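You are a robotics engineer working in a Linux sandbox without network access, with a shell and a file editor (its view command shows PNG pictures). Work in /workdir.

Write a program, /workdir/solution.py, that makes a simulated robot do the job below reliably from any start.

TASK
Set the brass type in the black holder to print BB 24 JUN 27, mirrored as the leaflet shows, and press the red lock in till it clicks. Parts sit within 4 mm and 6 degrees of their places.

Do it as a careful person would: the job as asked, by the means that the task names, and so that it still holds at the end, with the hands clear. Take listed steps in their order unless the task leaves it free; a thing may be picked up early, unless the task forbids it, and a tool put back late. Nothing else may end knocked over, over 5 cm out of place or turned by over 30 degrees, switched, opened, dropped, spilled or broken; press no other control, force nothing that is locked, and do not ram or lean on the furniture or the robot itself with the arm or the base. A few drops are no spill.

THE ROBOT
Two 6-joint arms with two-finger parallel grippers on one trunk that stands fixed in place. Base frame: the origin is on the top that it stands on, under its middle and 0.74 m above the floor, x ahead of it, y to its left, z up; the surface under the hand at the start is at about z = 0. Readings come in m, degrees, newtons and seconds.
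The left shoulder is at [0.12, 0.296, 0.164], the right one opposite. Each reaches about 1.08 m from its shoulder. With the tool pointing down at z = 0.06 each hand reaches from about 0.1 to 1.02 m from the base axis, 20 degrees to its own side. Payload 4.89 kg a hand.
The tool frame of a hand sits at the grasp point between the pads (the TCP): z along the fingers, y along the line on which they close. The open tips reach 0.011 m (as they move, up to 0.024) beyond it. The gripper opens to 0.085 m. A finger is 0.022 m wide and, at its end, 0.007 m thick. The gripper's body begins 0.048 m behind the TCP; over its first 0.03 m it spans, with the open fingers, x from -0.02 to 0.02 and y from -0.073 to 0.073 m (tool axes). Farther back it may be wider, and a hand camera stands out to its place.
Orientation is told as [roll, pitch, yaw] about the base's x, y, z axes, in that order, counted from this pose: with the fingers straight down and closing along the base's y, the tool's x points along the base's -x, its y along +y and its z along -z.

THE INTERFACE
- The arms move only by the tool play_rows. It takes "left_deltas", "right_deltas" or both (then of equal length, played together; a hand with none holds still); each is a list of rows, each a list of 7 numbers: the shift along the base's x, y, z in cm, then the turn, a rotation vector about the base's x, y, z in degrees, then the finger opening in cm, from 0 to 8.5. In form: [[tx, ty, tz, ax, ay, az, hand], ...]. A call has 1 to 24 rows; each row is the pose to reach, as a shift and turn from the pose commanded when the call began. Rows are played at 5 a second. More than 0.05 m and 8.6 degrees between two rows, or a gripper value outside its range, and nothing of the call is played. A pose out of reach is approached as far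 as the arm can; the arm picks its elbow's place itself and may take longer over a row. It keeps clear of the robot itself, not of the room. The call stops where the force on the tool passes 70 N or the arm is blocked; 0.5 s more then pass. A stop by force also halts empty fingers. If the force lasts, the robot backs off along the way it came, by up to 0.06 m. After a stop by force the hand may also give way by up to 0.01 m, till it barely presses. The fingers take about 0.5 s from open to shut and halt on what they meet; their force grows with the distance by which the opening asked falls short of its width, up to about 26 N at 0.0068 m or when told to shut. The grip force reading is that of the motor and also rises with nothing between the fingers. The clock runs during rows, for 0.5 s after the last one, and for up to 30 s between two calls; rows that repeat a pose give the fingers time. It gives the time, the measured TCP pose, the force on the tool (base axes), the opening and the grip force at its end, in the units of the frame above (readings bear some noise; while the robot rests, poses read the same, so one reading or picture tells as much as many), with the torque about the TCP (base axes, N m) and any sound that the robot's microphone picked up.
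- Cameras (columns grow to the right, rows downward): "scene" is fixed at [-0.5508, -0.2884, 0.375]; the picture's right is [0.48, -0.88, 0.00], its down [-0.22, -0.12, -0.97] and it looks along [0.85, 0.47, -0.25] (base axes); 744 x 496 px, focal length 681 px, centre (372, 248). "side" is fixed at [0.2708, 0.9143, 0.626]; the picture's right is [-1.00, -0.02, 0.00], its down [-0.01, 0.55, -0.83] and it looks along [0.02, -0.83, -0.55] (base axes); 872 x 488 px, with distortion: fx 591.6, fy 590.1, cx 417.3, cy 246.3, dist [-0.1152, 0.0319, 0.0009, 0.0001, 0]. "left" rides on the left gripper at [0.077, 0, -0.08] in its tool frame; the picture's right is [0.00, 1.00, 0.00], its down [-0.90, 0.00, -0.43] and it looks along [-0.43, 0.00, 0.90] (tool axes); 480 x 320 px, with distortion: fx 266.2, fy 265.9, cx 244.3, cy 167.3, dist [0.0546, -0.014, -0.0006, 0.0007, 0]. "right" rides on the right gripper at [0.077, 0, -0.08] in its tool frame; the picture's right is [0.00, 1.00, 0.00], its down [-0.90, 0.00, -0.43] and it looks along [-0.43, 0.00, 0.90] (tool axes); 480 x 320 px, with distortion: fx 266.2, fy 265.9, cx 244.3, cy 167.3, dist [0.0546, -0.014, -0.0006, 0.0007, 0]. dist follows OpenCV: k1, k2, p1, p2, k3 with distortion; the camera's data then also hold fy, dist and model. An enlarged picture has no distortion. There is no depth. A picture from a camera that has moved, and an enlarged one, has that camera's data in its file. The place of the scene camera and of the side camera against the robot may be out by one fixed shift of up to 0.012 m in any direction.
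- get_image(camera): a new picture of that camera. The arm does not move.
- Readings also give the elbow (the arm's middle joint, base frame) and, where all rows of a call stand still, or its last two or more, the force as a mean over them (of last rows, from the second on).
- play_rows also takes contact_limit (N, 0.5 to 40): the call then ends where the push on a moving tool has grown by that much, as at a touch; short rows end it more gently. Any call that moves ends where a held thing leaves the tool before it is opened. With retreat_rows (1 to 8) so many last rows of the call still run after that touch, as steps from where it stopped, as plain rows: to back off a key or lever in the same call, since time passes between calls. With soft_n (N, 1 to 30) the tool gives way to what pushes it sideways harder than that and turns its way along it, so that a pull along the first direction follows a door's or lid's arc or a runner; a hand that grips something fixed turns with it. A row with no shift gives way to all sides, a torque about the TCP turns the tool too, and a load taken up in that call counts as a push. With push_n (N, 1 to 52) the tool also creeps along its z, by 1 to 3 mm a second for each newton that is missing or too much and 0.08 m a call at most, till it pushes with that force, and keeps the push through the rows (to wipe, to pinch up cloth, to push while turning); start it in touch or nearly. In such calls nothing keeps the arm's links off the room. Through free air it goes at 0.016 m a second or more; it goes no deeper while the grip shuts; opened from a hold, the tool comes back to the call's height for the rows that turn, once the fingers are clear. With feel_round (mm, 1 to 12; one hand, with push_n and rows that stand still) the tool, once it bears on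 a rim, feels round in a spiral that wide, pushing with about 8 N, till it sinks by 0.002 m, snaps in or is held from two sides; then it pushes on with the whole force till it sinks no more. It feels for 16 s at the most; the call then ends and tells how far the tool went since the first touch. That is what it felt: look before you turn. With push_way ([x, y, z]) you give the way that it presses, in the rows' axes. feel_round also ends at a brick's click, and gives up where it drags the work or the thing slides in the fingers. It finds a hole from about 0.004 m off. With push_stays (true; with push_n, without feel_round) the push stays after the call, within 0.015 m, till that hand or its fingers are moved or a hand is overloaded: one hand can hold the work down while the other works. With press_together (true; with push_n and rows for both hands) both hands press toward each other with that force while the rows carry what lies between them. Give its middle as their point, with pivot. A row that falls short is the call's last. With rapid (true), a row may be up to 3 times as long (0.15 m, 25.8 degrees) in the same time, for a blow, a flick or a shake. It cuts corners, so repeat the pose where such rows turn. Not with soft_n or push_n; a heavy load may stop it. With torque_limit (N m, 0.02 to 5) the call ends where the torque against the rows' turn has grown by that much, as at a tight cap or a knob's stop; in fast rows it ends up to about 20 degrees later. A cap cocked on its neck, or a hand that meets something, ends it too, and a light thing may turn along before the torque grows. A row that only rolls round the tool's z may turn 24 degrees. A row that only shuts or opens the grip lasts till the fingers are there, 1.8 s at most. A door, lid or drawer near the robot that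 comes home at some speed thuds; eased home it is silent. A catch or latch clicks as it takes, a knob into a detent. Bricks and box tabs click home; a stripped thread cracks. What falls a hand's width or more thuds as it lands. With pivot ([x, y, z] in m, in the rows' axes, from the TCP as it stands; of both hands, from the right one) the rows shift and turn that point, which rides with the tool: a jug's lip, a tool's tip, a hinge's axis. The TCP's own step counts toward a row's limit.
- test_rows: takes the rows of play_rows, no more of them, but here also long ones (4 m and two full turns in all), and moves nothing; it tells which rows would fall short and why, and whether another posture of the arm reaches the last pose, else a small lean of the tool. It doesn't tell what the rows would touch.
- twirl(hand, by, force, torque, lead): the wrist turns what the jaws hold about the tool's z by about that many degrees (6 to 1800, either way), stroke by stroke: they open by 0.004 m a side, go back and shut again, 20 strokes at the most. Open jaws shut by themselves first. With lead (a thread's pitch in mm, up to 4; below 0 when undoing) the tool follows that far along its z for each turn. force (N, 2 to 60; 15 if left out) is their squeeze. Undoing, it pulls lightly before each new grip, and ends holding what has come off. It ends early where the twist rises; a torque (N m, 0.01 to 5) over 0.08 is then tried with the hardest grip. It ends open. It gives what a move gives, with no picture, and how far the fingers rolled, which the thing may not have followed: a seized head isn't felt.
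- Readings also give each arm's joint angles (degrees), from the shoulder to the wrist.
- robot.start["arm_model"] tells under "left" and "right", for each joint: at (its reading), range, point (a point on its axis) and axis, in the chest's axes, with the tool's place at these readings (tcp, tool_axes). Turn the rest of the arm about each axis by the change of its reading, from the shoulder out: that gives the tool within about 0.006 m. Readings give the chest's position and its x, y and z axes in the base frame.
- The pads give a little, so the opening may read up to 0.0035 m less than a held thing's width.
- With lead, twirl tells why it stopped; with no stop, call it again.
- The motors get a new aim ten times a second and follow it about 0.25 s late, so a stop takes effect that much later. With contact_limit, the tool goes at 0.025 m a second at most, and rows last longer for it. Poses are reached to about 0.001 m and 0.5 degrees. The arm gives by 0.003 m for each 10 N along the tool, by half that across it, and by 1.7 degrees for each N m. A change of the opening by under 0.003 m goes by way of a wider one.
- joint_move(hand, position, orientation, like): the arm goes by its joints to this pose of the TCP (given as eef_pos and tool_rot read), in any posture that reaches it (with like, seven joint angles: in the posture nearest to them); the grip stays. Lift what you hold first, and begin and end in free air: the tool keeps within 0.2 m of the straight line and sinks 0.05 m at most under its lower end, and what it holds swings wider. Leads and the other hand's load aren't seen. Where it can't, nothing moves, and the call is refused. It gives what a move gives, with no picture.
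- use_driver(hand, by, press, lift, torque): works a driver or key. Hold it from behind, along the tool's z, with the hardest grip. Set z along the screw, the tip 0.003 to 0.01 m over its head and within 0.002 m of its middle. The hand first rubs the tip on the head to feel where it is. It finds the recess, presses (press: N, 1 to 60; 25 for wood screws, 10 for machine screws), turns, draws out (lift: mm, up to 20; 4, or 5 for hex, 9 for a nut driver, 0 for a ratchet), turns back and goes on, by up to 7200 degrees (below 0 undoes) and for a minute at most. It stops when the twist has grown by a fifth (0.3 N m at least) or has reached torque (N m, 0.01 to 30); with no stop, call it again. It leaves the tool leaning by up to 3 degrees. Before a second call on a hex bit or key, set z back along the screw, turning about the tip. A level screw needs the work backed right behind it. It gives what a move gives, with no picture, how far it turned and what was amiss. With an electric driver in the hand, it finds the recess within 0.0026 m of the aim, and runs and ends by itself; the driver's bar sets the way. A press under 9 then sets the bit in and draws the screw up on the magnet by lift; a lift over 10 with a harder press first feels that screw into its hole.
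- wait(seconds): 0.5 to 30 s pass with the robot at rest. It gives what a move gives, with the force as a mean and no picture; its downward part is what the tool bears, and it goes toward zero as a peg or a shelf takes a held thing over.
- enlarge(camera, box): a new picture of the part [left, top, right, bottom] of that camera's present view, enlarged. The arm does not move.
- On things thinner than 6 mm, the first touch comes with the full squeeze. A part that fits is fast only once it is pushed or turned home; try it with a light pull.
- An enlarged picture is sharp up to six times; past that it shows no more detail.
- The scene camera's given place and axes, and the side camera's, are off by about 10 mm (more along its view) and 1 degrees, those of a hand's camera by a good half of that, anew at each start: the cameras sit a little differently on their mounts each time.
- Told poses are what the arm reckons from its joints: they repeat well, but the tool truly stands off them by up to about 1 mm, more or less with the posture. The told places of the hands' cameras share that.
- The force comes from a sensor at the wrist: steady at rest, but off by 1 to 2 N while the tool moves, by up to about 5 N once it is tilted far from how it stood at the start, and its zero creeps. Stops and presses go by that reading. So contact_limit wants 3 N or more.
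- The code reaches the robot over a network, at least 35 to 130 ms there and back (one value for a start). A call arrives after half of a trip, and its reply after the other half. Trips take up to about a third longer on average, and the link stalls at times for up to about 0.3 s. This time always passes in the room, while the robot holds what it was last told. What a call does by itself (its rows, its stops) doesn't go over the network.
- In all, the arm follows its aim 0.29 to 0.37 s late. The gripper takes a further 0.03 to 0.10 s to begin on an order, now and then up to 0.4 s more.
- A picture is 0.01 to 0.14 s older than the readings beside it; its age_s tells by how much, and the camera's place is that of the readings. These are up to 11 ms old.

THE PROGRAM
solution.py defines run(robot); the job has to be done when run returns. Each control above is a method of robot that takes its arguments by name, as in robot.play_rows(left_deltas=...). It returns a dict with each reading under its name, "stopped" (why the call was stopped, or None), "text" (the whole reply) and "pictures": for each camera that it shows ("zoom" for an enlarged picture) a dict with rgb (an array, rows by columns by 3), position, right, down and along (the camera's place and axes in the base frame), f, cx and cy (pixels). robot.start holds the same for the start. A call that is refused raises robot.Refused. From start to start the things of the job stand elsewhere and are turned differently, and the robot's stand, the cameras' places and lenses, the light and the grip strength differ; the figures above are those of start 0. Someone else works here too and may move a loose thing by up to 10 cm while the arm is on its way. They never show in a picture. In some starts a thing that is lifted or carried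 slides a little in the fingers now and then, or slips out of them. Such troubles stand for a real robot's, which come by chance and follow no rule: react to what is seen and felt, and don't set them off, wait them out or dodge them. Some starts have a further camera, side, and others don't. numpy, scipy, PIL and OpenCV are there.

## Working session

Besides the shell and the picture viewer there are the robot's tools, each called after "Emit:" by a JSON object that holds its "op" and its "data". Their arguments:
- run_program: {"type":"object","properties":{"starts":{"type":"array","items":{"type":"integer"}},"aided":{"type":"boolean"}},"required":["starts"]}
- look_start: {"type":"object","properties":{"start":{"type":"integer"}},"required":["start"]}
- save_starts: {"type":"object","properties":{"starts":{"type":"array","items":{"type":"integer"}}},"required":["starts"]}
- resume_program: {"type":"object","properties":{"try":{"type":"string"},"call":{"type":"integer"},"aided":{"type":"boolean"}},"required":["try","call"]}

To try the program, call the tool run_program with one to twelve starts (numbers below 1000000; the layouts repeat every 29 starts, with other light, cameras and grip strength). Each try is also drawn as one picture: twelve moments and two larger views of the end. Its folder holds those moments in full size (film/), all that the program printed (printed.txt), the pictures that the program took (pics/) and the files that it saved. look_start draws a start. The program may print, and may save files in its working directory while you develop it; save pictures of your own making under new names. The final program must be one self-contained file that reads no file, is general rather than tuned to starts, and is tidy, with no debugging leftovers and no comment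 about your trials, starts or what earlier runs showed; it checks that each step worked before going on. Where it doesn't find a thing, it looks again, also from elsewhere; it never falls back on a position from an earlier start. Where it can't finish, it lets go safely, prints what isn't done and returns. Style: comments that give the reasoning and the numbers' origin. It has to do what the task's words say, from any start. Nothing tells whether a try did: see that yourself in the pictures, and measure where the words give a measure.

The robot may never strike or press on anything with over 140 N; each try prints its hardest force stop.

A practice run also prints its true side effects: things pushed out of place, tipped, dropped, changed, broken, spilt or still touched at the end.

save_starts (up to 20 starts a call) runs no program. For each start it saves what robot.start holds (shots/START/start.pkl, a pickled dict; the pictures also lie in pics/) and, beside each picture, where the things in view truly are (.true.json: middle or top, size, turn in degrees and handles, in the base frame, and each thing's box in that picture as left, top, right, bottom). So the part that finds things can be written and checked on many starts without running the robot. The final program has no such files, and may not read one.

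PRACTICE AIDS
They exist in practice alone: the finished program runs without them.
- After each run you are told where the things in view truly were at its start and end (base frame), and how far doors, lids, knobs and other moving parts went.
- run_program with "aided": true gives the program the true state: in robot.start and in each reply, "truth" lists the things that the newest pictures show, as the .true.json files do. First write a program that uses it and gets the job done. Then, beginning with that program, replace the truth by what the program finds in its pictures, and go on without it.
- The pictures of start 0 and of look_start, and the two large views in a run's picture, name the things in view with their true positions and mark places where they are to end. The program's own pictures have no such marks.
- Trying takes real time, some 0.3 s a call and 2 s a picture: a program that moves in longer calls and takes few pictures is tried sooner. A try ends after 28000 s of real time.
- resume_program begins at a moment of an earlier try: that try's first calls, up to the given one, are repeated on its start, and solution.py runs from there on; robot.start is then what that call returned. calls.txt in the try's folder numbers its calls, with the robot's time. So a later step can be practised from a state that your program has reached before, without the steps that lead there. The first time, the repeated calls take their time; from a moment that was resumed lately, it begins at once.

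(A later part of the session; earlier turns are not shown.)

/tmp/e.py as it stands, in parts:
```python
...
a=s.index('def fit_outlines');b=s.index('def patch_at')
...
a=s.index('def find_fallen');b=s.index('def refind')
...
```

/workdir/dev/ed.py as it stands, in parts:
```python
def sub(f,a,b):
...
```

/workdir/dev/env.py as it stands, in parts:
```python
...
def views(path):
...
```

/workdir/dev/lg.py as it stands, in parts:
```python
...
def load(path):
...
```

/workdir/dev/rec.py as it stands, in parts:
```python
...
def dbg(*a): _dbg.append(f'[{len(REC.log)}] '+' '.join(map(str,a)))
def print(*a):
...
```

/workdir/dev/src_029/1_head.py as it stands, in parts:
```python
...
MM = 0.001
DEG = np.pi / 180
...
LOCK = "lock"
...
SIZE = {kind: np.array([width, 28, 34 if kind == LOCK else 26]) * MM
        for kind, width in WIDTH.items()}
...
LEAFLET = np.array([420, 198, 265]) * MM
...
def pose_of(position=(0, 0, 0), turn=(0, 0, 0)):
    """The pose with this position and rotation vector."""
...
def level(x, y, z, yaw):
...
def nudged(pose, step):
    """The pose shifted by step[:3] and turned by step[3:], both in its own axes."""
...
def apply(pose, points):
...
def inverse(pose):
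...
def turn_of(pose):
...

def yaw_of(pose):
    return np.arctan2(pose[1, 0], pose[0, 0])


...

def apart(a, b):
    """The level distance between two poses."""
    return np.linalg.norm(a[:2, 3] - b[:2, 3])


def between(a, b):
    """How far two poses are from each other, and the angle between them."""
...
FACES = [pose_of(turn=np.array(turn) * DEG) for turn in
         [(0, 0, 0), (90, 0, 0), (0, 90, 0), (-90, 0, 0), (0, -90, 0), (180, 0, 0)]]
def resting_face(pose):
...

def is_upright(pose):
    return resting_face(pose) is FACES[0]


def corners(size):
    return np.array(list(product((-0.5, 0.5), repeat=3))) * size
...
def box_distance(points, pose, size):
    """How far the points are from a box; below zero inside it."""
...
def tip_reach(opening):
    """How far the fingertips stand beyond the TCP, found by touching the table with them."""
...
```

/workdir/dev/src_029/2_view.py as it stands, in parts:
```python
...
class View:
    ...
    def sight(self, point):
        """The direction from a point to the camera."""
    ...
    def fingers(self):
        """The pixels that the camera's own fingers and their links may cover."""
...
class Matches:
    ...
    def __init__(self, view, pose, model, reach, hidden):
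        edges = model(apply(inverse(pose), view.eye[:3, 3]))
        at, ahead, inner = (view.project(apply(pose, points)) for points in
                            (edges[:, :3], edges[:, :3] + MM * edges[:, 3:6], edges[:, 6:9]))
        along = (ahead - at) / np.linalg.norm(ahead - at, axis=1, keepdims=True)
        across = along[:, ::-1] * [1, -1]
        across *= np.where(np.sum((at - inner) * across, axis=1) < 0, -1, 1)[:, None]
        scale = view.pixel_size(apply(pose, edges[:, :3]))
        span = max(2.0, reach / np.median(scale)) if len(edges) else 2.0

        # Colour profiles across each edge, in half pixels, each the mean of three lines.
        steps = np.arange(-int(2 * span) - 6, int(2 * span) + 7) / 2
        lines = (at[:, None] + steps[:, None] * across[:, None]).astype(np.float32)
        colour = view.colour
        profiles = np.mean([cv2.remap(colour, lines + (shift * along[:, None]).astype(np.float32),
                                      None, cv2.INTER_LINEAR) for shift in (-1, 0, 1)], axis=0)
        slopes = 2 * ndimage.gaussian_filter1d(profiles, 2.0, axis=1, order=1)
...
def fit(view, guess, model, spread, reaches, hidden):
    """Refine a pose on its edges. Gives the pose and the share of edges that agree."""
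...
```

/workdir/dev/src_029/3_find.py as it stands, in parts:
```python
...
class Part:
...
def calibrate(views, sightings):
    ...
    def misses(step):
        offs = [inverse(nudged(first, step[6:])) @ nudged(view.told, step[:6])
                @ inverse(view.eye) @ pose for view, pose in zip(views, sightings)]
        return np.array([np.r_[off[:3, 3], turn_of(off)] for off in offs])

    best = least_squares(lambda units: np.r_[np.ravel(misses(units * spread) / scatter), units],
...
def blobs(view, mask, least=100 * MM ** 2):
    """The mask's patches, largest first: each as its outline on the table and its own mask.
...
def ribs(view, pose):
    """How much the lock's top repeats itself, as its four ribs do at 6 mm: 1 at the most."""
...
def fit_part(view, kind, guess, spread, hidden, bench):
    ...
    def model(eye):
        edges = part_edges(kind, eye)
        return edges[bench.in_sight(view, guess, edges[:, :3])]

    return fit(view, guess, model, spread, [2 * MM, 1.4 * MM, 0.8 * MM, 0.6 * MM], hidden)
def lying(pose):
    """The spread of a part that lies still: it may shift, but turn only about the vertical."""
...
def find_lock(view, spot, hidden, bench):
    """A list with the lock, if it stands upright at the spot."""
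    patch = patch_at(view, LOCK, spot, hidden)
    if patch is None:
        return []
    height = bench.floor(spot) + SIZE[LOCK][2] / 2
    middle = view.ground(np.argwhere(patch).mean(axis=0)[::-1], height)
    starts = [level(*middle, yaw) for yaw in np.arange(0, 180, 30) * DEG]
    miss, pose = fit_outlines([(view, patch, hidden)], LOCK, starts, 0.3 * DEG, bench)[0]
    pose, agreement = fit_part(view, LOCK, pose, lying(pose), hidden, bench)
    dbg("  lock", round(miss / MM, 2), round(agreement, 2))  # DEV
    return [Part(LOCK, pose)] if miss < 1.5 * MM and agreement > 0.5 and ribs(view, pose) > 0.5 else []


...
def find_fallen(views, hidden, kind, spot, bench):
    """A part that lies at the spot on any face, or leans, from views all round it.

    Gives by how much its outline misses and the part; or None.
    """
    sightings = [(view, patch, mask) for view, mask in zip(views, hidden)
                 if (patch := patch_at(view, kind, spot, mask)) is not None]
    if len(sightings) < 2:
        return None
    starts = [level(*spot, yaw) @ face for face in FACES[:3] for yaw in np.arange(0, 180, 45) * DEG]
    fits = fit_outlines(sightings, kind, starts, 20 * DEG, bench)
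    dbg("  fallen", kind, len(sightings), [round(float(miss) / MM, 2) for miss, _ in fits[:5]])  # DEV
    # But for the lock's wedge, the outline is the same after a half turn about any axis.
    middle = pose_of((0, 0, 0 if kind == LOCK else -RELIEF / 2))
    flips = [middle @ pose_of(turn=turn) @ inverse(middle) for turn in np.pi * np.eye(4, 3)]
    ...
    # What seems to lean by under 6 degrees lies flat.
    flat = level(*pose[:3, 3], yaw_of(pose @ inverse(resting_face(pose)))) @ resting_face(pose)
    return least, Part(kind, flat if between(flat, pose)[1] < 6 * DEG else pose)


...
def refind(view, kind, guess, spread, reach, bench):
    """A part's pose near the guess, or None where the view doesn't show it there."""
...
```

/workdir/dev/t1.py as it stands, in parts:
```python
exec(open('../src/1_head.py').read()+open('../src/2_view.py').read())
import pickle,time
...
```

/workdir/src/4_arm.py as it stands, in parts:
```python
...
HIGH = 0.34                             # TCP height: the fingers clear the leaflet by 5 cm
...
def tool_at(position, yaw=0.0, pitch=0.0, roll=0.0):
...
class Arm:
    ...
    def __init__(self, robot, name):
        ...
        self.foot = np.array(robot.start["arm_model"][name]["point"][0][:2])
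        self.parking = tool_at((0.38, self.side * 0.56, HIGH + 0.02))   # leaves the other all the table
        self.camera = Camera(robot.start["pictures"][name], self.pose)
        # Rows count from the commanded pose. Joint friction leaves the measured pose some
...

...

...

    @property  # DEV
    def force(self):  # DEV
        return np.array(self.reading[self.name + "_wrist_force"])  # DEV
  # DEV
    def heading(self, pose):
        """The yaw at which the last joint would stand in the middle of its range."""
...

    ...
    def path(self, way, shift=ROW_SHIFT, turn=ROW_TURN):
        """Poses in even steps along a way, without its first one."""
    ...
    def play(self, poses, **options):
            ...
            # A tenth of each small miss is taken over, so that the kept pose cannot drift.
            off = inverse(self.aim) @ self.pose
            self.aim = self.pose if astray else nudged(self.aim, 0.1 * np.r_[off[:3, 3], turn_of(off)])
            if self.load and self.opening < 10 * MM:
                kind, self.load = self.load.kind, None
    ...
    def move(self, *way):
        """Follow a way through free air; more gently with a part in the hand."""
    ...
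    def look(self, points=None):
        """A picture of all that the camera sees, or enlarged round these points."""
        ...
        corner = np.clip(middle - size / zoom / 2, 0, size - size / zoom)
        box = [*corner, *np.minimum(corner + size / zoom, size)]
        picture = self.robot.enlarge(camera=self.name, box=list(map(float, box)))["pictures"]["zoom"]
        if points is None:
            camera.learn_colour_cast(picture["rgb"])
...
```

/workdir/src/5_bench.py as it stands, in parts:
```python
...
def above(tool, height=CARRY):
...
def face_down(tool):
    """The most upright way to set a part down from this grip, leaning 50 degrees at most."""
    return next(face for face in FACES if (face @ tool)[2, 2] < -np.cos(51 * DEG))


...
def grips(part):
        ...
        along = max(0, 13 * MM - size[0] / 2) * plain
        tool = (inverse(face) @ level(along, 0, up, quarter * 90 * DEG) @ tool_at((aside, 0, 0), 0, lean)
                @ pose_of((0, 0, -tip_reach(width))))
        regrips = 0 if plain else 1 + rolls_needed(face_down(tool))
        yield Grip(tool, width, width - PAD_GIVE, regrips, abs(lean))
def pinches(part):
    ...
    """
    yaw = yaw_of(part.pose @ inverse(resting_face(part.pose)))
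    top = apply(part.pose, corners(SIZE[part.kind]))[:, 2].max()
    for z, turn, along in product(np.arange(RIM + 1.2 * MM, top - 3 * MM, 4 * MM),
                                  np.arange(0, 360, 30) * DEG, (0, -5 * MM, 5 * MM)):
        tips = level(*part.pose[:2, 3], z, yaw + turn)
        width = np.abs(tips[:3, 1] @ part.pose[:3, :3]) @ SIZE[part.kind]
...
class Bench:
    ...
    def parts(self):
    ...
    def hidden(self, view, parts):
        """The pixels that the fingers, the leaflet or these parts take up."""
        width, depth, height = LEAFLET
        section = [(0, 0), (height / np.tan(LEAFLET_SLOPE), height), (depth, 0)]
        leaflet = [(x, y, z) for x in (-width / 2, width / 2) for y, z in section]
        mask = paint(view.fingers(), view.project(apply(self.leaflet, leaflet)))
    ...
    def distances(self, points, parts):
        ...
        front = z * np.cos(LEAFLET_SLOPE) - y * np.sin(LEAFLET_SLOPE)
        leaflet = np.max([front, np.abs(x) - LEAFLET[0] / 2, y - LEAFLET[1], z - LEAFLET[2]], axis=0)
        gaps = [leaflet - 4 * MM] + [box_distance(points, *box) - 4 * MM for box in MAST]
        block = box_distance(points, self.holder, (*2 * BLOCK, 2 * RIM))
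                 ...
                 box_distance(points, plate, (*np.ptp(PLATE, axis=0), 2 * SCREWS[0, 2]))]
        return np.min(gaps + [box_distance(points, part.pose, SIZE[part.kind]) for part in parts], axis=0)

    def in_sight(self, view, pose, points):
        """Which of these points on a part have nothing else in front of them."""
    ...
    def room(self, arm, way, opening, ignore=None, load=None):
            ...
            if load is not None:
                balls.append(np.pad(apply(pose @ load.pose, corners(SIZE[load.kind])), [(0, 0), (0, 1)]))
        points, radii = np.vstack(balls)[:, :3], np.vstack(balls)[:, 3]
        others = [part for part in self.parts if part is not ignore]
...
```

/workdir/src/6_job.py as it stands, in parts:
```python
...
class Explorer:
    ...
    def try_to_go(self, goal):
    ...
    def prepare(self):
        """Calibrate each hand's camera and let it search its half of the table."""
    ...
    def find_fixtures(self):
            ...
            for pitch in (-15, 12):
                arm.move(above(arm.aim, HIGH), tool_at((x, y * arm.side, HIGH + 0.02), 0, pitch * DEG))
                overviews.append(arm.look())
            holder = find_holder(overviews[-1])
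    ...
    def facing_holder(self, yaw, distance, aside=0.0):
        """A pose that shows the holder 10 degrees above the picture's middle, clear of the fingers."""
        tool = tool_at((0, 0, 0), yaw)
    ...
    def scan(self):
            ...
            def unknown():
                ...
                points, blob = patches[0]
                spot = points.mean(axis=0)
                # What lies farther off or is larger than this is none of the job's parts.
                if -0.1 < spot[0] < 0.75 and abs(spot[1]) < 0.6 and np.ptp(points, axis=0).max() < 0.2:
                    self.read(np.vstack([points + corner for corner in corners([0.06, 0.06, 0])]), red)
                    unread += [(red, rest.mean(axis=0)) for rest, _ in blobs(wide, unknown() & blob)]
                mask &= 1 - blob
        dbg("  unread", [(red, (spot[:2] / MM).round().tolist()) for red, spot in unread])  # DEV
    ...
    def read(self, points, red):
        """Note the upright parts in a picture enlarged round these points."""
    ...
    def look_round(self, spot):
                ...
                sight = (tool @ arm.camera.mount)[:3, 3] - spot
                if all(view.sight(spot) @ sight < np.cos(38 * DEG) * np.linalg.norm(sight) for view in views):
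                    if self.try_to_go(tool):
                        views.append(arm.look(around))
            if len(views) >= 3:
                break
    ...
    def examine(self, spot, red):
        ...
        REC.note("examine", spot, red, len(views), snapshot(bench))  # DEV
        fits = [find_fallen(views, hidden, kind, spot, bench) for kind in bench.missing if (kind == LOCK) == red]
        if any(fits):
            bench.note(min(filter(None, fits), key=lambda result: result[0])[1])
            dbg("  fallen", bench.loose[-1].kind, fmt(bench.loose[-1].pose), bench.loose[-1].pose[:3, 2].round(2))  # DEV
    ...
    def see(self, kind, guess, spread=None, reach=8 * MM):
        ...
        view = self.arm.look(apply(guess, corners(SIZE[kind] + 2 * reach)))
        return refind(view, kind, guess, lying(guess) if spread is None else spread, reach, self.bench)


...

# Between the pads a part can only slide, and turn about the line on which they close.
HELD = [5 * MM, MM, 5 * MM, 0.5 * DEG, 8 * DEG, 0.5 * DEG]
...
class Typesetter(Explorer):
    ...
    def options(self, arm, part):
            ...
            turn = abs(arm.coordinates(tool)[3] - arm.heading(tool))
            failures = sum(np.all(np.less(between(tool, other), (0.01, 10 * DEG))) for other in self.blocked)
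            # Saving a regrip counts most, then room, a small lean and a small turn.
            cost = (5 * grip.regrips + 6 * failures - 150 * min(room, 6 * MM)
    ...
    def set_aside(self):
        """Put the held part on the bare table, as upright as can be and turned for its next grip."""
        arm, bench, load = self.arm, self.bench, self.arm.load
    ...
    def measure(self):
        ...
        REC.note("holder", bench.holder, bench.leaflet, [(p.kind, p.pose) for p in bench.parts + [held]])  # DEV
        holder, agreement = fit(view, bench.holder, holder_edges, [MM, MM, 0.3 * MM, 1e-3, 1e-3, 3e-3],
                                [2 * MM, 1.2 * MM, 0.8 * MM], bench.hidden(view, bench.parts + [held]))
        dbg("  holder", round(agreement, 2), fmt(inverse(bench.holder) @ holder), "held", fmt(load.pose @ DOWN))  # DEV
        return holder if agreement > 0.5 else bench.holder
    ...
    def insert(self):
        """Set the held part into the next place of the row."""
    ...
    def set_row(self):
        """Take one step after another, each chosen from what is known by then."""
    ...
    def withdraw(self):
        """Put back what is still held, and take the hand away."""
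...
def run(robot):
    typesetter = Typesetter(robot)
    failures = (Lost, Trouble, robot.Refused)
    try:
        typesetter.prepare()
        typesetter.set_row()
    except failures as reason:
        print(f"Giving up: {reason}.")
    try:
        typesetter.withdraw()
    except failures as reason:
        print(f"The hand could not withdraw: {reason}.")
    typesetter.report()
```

```bash
cd /workdir; python3 - <<'E'
import sys; sys.path.insert(0,'dev')
from ed import sub
sub('src/1_head.py','''def apart(a, b):
    """The level distance between two poses."""
    return np.linalg.norm(a[:2, 3] - b[:2, 3])


''','')
sub('src/1_head.py','''def is_upright(pose):
    return resting_face(pose) is FACES[0]


''','''def laid_flat(pose):
    """The pose, tipped onto the face that is most nearly down."""
    face = resting_face(pose)
    return level(*pose[:3, 3], yaw_of(pose @ inverse(face))) @ face


''')
sub('src/3_find.py','''    flat = level(*pose[:3, 3], yaw_of(pose @ inverse(resting_face(pose)))) @ resting_face(pose)
''','''    flat = laid_flat(pose)
''')
sub('src/1_head.py','''def laid_flat(pose):
    """The pose, tipped onto the face that is most nearly down."""
    face = resting_face(pose)
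    return level(*pose[:3, 3], yaw_of(pose @ inverse(face))) @ face
''','''def resting_yaw(pose):
    """The yaw of a part on whichever face it lies."""
    return yaw_of(pose @ inverse(resting_face(pose)))
''')
sub('src/3_find.py','flat = laid_flat(pose)','flat = level(*pose[:3, 3], resting_yaw(pose)) @ resting_face(pose)')
sub('src/5_bench.py','''    yaw = yaw_of(part.pose @ inverse(resting_face(part.pose)))
    top''','''    top''')
sub('src/5_bench.py','level(*part.pose[:2, 3], z, yaw + turn)','level(*part.pose[:2, 3], z, resting_yaw(part.pose) + turn)')
sub('src/3_find.py','''    return [Part(LOCK, pose)] if miss < 1.5 * MM and agreement > 0.5 and ribs(view, pose) > 0.5 else []
''','''    upright = miss < 1.5 * MM and agreement > 0.5 and ribs(view, pose) > 0.5
    return [Part(LOCK, pose)] if upright else []
''')
sub('src/3_find.py','''        return edges[bench.in_sight(view, guess, edges[:, :3])]
''','''        in_sight = bench.in_sight(view, guess, edges[:, :3])
        return edges[in_sight] if in_sight.any() else edges
''')
sub('src/2_view.py','span = max(2.0, reach / np.median(scale)) if len(edges) else 2.0','span = max(2.0, reach / np.median(scale))')
sub('src/4_arm.py','''        self.parking = tool_at((0.38, self.side * 0.56, HIGH + 0.02))   # leaves the other all the table
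''','''        # Parked here, it leaves the other arm all the table.
        self.parking = tool_at((0.38, self.side * 0.56, HIGH + 0.02))
''')
sub('src/4_arm.py','''            off = inverse(self.aim) @ self.pose
            self.aim = self.pose if astray else nudged(self.aim, 0.1 * np.r_[off[:3, 3], turn_of(off)])
''','''            miss = step_of(inverse(self.aim) @ self.pose)
            self.aim = self.pose if astray else nudged(self.aim, 0.1 * miss)
''')
sub('src/1_head.py','''def yaw_of(pose):''','''def step_of(pose):
    """A pose as the six numbers that nudged() takes."""
    return np.r_[pose[:3, 3], turn_of(pose)]


def yaw_of(pose):''')
sub('src/3_find.py','''        offs = [inverse(nudged(first, step[6:])) @ nudged(view.told, step[:6])
                @ inverse(view.eye) @ pose for view, pose in zip(views, sightings)]
        return np.array([np.r_[off[:3, 3], turn_of(off)] for off in offs])
''','''        return np.array([step_of(inverse(nudged(first, step[6:])) @ nudged(view.told, step[:6])
                                 @ inverse(view.eye) @ pose)
                         for view, pose in zip(views, sightings)])
''')
sub('src/4_arm.py','''        box = [*corner, *np.minimum(corner + size / zoom, size)]
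        picture = self.robot.enlarge(camera=self.name, box=list(map(float, box)))["pictures"]["zoom"]
''','''        box = np.r_[corner, np.minimum(corner + size / zoom, size)].tolist()
        picture = self.robot.enlarge(camera=self.name, box=box)["pictures"]["zoom"]
''')
sub('src/4_arm.py','''    @property  # DEV
    def force(self):  # DEV
        return np.array(self.reading[self.name + "_wrist_force"])  # DEV
  # DEV
''','''    force = property(lambda self: np.array(self.reading[self.name + "_wrist_force"]))  # DEV
''')
sub('src/5_bench.py','''        tool = (inverse(face) @ level(along, 0, up, quarter * 90 * DEG) @ tool_at((aside, 0, 0), 0, lean)
                @ pose_of((0, 0, -tip_reach(width))))
''','''        tool = (inverse(face) @ level(along, 0, up, quarter * 90 * DEG)
                @ tool_at((aside, 0, 0), 0, lean) @ pose_of((0, 0, -tip_reach(width))))
''')
sub('src/5_bench.py','''    """The most upright way to set a part down from this grip, leaning 50 degrees at most."""
    return next(face for face in FACES if (face @ tool)[2, 2] < -np.cos(51 * DEG))
''','''    """The most upright way to set a part down from this grip.

    The tool may lean by 55 degrees for it: some face of a box always lies within that.
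    """
    return next(face for face in FACES if (face @ tool)[2, 2] < -np.cos(55 * DEG))
''')
sub('src/5_bench.py','''        leaflet = np.max([front, np.abs(x) - LEAFLET[0] / 2, y - LEAFLET[1], z - LEAFLET[2]], axis=0)
''','''        width, depth, height = LEAFLET
        leaflet = np.max([front, np.abs(x) - width / 2, y - depth, z - height], axis=0)
''')
sub('src/5_bench.py','''        return np.min(gaps + [box_distance(points, part.pose, SIZE[part.kind]) for part in parts], axis=0)
''','''        gaps += [box_distance(points, part.pose, SIZE[part.kind]) for part in parts]
        return np.min(gaps, axis=0)
''')
sub('src/5_bench.py','''                balls.append(np.pad(apply(pose @ load.pose, corners(SIZE[load.kind])), [(0, 0), (0, 1)]))
''','''                held = apply(pose @ load.pose, corners(SIZE[load.kind]))
                balls.append(np.pad(held, [(0, 0), (0, 1)]))
''')
sub('src/6_job.py','''                arm.move(above(arm.aim, HIGH), tool_at((x, y * arm.side, HIGH + 0.02), 0, pitch * DEG))
''','''                outlook = tool_at((x, y * arm.side, HIGH + 0.02), 0, pitch * DEG)
                arm.move(above(arm.aim, HIGH), outlook)
''')
sub('src/6_job.py','''"""A pose that shows the holder 10 degrees above the picture's middle, clear of the fingers."""''','''"""A pose with the holder 10 degrees above the picture's middle, clear of the fingers."""''')
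sub('src/6_job.py','''                spot = points.mean(axis=0)
                # What lies farther off or is larger than this is none of the job's parts.
                if -0.1 < spot[0] < 0.75 and abs(spot[1]) < 0.6 and np.ptp(points, axis=0).max() < 0.2:
                    self.read(np.vstack([points + corner for corner in corners([0.06, 0.06, 0])]), red)
                    unread += [(red, rest.mean(axis=0)) for rest, _ in blobs(wide, unknown() & blob)]
''','''                x, y, _ = points.mean(axis=0)
                # What lies farther off or is larger than this is none of the job's parts.
                if -0.1 < x < 0.75 and abs(y) < 0.6 and np.ptp(points, axis=0).max() < 0.2:
                    self.read(np.vstack(points[:, None] + corners([0.06, 0.06, 0])), red)
                    rests = blobs(wide, unknown() & blob)
                    unread += [(red, rest.mean(axis=0)) for rest, _ in rests]
''')
sub('src/6_job.py','''                if all(view.sight(spot) @ sight < np.cos(38 * DEG) * np.linalg.norm(sight) for view in views):
                    if self.try_to_go(tool):
                        views.append(arm.look(around))
''','''                sight /= np.linalg.norm(sight)
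                new = all(view.sight(spot) @ sight < np.cos(38 * DEG) for view in views)
                if new and self.try_to_go(tool):
                    views.append(arm.look(around))
''')
sub('src/6_job.py','''        fits = [find_fallen(views, hidden, kind, spot, bench) for kind in bench.missing if (kind == LOCK) == red]
''','''        fits = [find_fallen(views, hidden, kind, spot, bench)
                for kind in bench.missing if (kind == LOCK) == red]
''')
sub('src/6_job.py','''        return refind(view, kind, guess, lying(guess) if spread is None else spread, reach, self.bench)
''','''        spread = lying(guess) if spread is None else spread
        return refind(view, kind, guess, spread, reach, self.bench)
''')
sub('src/6_job.py','''            failures = sum(np.all(np.less(between(tool, other), (0.01, 10 * DEG))) for other in self.blocked)
''','''            failures = sum(all(np.less(between(tool, other), (0.01, 10 * DEG)))
                           for other in self.blocked)
''')
sub('src/6_job.py','''"""Put the held part on the bare table, as upright as can be and turned for its next grip."""''','''"""Put the held part on the bare table, as upright as can be and fit for its next grip."""''')
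sub('src/6_job.py','''        holder, agreement = fit(view, bench.holder, holder_edges, [MM, MM, 0.3 * MM, 1e-3, 1e-3, 3e-3],
                                [2 * MM, 1.2 * MM, 0.8 * MM], bench.hidden(view, bench.parts + [held]))
''','''        holder, agreement = fit(view, bench.holder, holder_edges, FIXED,
                                [2 * MM, 1.2 * MM, 0.8 * MM],
                                bench.hidden(view, bench.parts + [held]))
''')
sub('src/6_job.py','''# Between the pads a part can only slide''','''# How far a thing may be from where it is expected: three shifts and three turns.
# The holder seems to move only by the millimetre that the arm stands off its told pose.
FIXED = [MM, MM, 0.3 * MM, 0.06 * DEG, 0.06 * DEG, 0.17 * DEG]
# Between the pads a part can only slide''')
sub('src/6_job.py','''    failures = (Lost, Trouble, robot.Refused)
    try:
        typesetter.prepare()
        typesetter.set_row()
    except failures as reason:
        print(f"Giving up: {reason}.")
    try:
        typesetter.withdraw()
    except failures as reason:
''','''    try:
        typesetter.prepare()
        typesetter.set_row()
    except Exception as reason:   # whatever went wrong, the hand still has to let go and leave
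        dbg(_tb.format_exc())  # DEV
        print(f"Giving up: {reason}.")
    try:
        typesetter.withdraw()
    except (Lost, Trouble, robot.Refused) as reason:
''')
E
./mk.sh; awk 'length>100{print FNR": "length": "$0}' solution.py; sed -n '/^# An arm/,/^# What is known/p' solution.py | sed -n 40,75p; sed -n '/^# Getting about/,/^# The job/p' solution.py
```

```text
    def __init__(self, robot, name):
        self.robot, self.name, self.reading = robot, name, robot.start
        self.side = 1 if name == "left" else -1
        self.foot = np.array(robot.start["arm_model"][name]["point"][0][:2])
        # Parked here, it leaves the other arm all the table.
        self.parking = tool_at((0.38, self.side * 0.56, HIGH + 0.02))
        self.camera = Camera(robot.start["pictures"][name], self.pose)
        # Rows count from the commanded pose. Joint friction leaves the measured pose some
        # 0.3 mm off it, so the commanded one is kept here.
        self.aim, self.grip = self.pose, WIDE
        self.load = None      # what the hand holds: a Part with its pose in tool axes
        self.holder = None    # the holder's pose; the two arms differ on it by a millimetre or two
        self.heard_click = False

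    @property
    def pose(self):
        roll, pitch, yaw = np.array(self.reading[self.name + "_tool_rot"]) * DEG
        return tool_at(self.reading[self.name + "_eef_pos"], yaw, pitch, roll)

    @property
    def opening(self):
        return round(self.reading[self.name + "_opening"], 3)

    def heading(self, pose):
        """The yaw at which the last joint would stand in the middle of its range."""
        x, y = apply(pose, (0, 0, -WRIST))[:2] - self.foot
        return np.arctan2(y, x) + self.side * np.arcsin(min(WRIST_OFFSET / np.hypot(x, y), 1))

    def coordinates(self, pose):
        """Position, yaw, pitch and roll, with the yaw counted as the last joint winds."""
        roll, pitch, yaw = Rotation.from_matrix((pose @ DOWN)[:3, :3]).as_euler("xyz")
        heading = self.heading(pose)
        return np.array([*pose[:3, 3], heading + wrap(yaw - heading), pitch, roll])

    def path(self, way, shift=ROW_SHIFT, turn=ROW_TURN):
# Getting about and looking
# ---------------------------------------------------------------------------------------

# Poses to search the table from, as x, y to the arm's own side, pitch in degrees. The first
# three take in that arm's half; the others see past the fingers, the leaflet and the mast.
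OUTLOOKS = [(0.32, 0.16, 30), (0.38, 0.27, 0), (0.34, 0.02, 5),
            (0.40, 0.36, 32), (0.28, 0.02, 32), (0.52, 0.42, 0), (0.52, 0.22, 10), (0.42, 0.10, 20)]


class Explorer:
    """The two arms as carriers of cameras. One is at work while the other is parked."""

    def __init__(self, robot):
        self.arms = [Arm(robot, "right"), Arm(robot, "left")]
        self.bench = Bench()

    def try_to_go(self, goal):
        way = self.bench.route(self.arm, goal)
        if way is not None:
            self.arm.move(*way)
        return way is not None

    def go(self, goal):
        if not self.try_to_go(goal):
            raise Trouble(f"there is no clear way for the {self.arm.name} hand")

    def use(self, arm):
        if arm is not self.arm:
            self.go(self.arm.parking)
            self.arm = arm
            if arm.holder is not None:
                self.bench.holder = arm.holder

    def arms_for(self, point):
        """Both arms, the one on the point's side first; near the middle, the one at work."""
        return sorted(self.arms, key=lambda arm: -arm.side * point[1] - 0.2 * (arm is self.arm))

    def prepare(self):
        """Calibrate each hand's camera and let it search its half of the table."""
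        for arm in self.arms:
            arm.move(above(arm.aim, HIGH))
        self.arms[1].move(self.arms[1].parking)
        for arm in self.arms:
            self.use(arm)
            self.find_fixtures()
            for x, y, pitch in OUTLOOKS[:3]:
                if self.try_to_go(tool_at((x, y * arm.side, HIGH), 0, pitch * DEG)):
                    self.scan()

    def find_fixtures(self):
        """Find the holder and the leaflet, and calibrate this hand's camera on the holder."""
        arm, bench = self.arm, self.bench
        for x, y, twist in [(0.30, 0, 0), (0.30, 0.1, 20), (0.24, -0.1, -20),
                            (0.38, -0.1, 40), (0.36, 0.2, -40)]:
            overviews = []
            for pitch in (-15, 12):
                outlook = tool_at((x, y * arm.side, HIGH + 0.02), 0, pitch * DEG)
                arm.move(above(arm.aim, HIGH), outlook)
                overviews.append(arm.look())
            holder = find_holder(overviews[-1])
            leaflet = find_leaflet(overviews) if bench.leaflet is None else bench.leaflet
            if holder is None or leaflet is None:
                continue
            bench.holder, bench.leaflet = holder, leaflet
            if self.calibrate_camera(twist * DEG):
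                # With the camera's true place the same pictures tell the leaflet's better.
                better = find_leaflet(overviews)
                bench.leaflet = leaflet if better is None else better
                return
        raise Lost("the holder or the leaflet was not found")

    def facing_holder(self, yaw, distance, aside=0.0):
        """A pose with the holder 10 degrees above the picture's middle, clear of the fingers."""
        tool = tool_at((0, 0, 0), yaw)
        eye = tool @ self.arm.camera.mount @ pose_of(turn=(10 * DEG, 0, 0))
        return pose_of(self.bench.holder[:3, 3] - apply(eye, (aside, 0, distance))) @ tool

    def calibrate_camera(self, twist):
        """Turns tell a camera's shift, distances its tilt, and steps aside its roll."""
        arm, bench = self.arm, self.bench
        plate = apply(bench.holder, outline(PLATE + [[-0.02], [0.02]], PLATE_TOP))
        views, sightings = [], []
        for yaw, *stand in [(0, 0.34, -0.08), (0, 0.34, 0.08), (0, 0.22),
                            (80, 0.32), (80, 0.43), (-80, 0.43), (-80, 0.32)]:
            if self.try_to_go(self.facing_holder(yaw * DEG + twist, *stand)):
                view = arm.look(plate)
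                sighting = find_holder(view, bench.holder)
                if sighting is not None:
                    views.append(view)
                    sightings.append(sighting)
        if len(views) < 4:
            return False
        error, holder, worst = calibrate(views, sightings)
        if worst > 3 * MM:   # twice what the arm's and the views' scatter explain
            return False
        arm.camera.error, arm.holder, bench.holder = error, holder, holder
        return True

    def scan(self):
        """Note the bare table, and read each patch of brass or red that is not yet known.

        Gives the patches that stay unread, each as whether it is red and its place.
        """
        arm, bench, unread = self.arm, self.bench, []
        wide = arm.look()
        bench.bare |= wide.flatten(bare_table(wide) & (1 - bench.hidden(wide, [])), *MAP)
        for red in (False, True):
            mask = tint(wide, LOCK if red else SLUGS[0])

            def unknown():
                return mask & (1 - widened(wide, bench.explained(wide, bench.parts), 3 * MM))

            while patches := blobs(wide, unknown()):
                points, blob = patches[0]
                x, y, _ = points.mean(axis=0)
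                # What lies farther off or is larger than this is none of the job's parts.
                if -0.1 < x < 0.75 and abs(y) < 0.6 and np.ptp(points, axis=0).max() < 0.2:
                    self.read(np.vstack(points[:, None] + corners([0.06, 0.06, 0])), red)
                    rests = blobs(wide, unknown() & blob)
                    unread += [(red, rest.mean(axis=0)) for rest, _ in rests]
                mask &= 1 - blob
        return unread

    def read(self, points, red):
        """Note the upright parts in a picture enlarged round these points."""
        bench, view = self.bench, self.arm.look(points)
        if red:
            hidden = bench.explained(view, [part for part in bench.parts if part.kind != LOCK])
            found = find_lock(view, points.mean(axis=0), hidden, bench)
        else:
            found = find_slugs(view, bench.hidden(view, bench.placed), bench)
        for part in found:
            bench.note(part)

    def look_round(self, spot):
        """Pictures of a spot from directions at least 38 degrees apart."""
        around, views = spot + corners([0.09, 0.09, 0.05]), []
        # The spot lies between the open fingers, 7 cm beyond their tips. With the camera
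        # leaning down it is seen at 45 degrees; near the robot only other leans are in reach.
        stances = [(azimuth, -15, 0) for azimuth in range(-150, 180, 60)]
        stances += product(range(-135, 180, 45), [35], [0, 90, -90, 180])
        for arm in self.arms_for(spot):
            self.use(arm)
            arm.set_grip(WIDE)
            for azimuth, lean, spin in stances:
                tool = (level(*spot, arm.heading(pose_of(spot)) + azimuth * DEG)
                        @ tool_at((0, 0, 0), 0, lean * DEG) @ level(0, 0, 0, spin * DEG)
                        @ pose_of((0.02, 0, -0.08)))
                sight = (tool @ arm.camera.mount)[:3, 3] - spot
                sight /= np.linalg.norm(sight)
                new = all(view.sight(spot) @ sight < np.cos(38 * DEG) for view in views)
                if new and self.try_to_go(tool):
                    views.append(arm.look(around))
            if len(views) >= 3:
                break
        return views

    def examine(self, spot, red):
        """Look at an unread patch from all round, and note it if it is a missing part."""
        bench, views = self.bench, self.look_round(spot)
        if not red:
            for view in views:
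                for part in find_slugs(view, bench.hidden(view, bench.parts), bench):
                    bench.note(part)
        hidden = [bench.explained(view, bench.parts) for view in views]
        fits = [find_fallen(views, hidden, kind, spot, bench)
                for kind in bench.missing if (kind == LOCK) == red]
        if any(fits):
            bench.note(min(filter(None, fits), key=lambda result: result[0])[1])

    def check_lean(self, part):
        """In one view, a part that leans on the pocket's rim may pass for upright."""
        bench, spot = self.bench, part.pose[:3, 3]
        views = self.look_round(spot)
        others = [other for other in bench.parts if other is not part]
        found = find_fallen(views, [bench.explained(view, others) for view in views],
                            part.kind, spot, bench)
        if found:
            part.pose = found[1].pose

    def outlooks(self):
        """Take a camera to one place after another: first near where it is, then everywhere."""
        self.arm.set_grip(WIDE)
        here = self.arm.aim[:2, 3]
        for height in (0.22, HIGH):
            yield self.try_to_go(tool_at((*here, height), self.arm.coordinates(self.arm.aim)[3]))
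        for places, arm in product((OUTLOOKS[:3], OUTLOOKS[3:]), self.arms_for(here)):
            self.use(arm)
            arm.set_grip(WIDE)
            for x, y, pitch in places:
                yield self.try_to_go(tool_at((x, y * arm.side, HIGH), 0, pitch * DEG))

    def search(self):
        """Find all the missing parts. What was moved or fell may also be in the way."""
        bench, examined = self.bench, []
        for _ in filter(None, self.outlooks()):
            for red, spot in self.scan():
                wanted = any((kind == LOCK) == red for kind in bench.missing)
                # A second try is made, since the place may have been judged badly from afar.
                if wanted and sum(np.linalg.norm(spot - other) < 0.03 for other in examined) < 2:
                    examined.append(spot)
                    self.examine(spot, red)
            if not bench.missing:
                return
        raise Lost(f"{' and '.join(bench.missing)} could not be found")

    def see(self, kind, guess, spread=None, reach=8 * MM):
        """A part's pose, from a new picture of where it should be; or None."""
        view = self.arm.look(apply(guess, corners(SIZE[kind] + 2 * reach)))
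        spread = lying(guess) if spread is None else spread
        return refind(view, kind, guess, spread, reach, self.bench)


# ---------------------------------------------------------------------------------------
# The job
```

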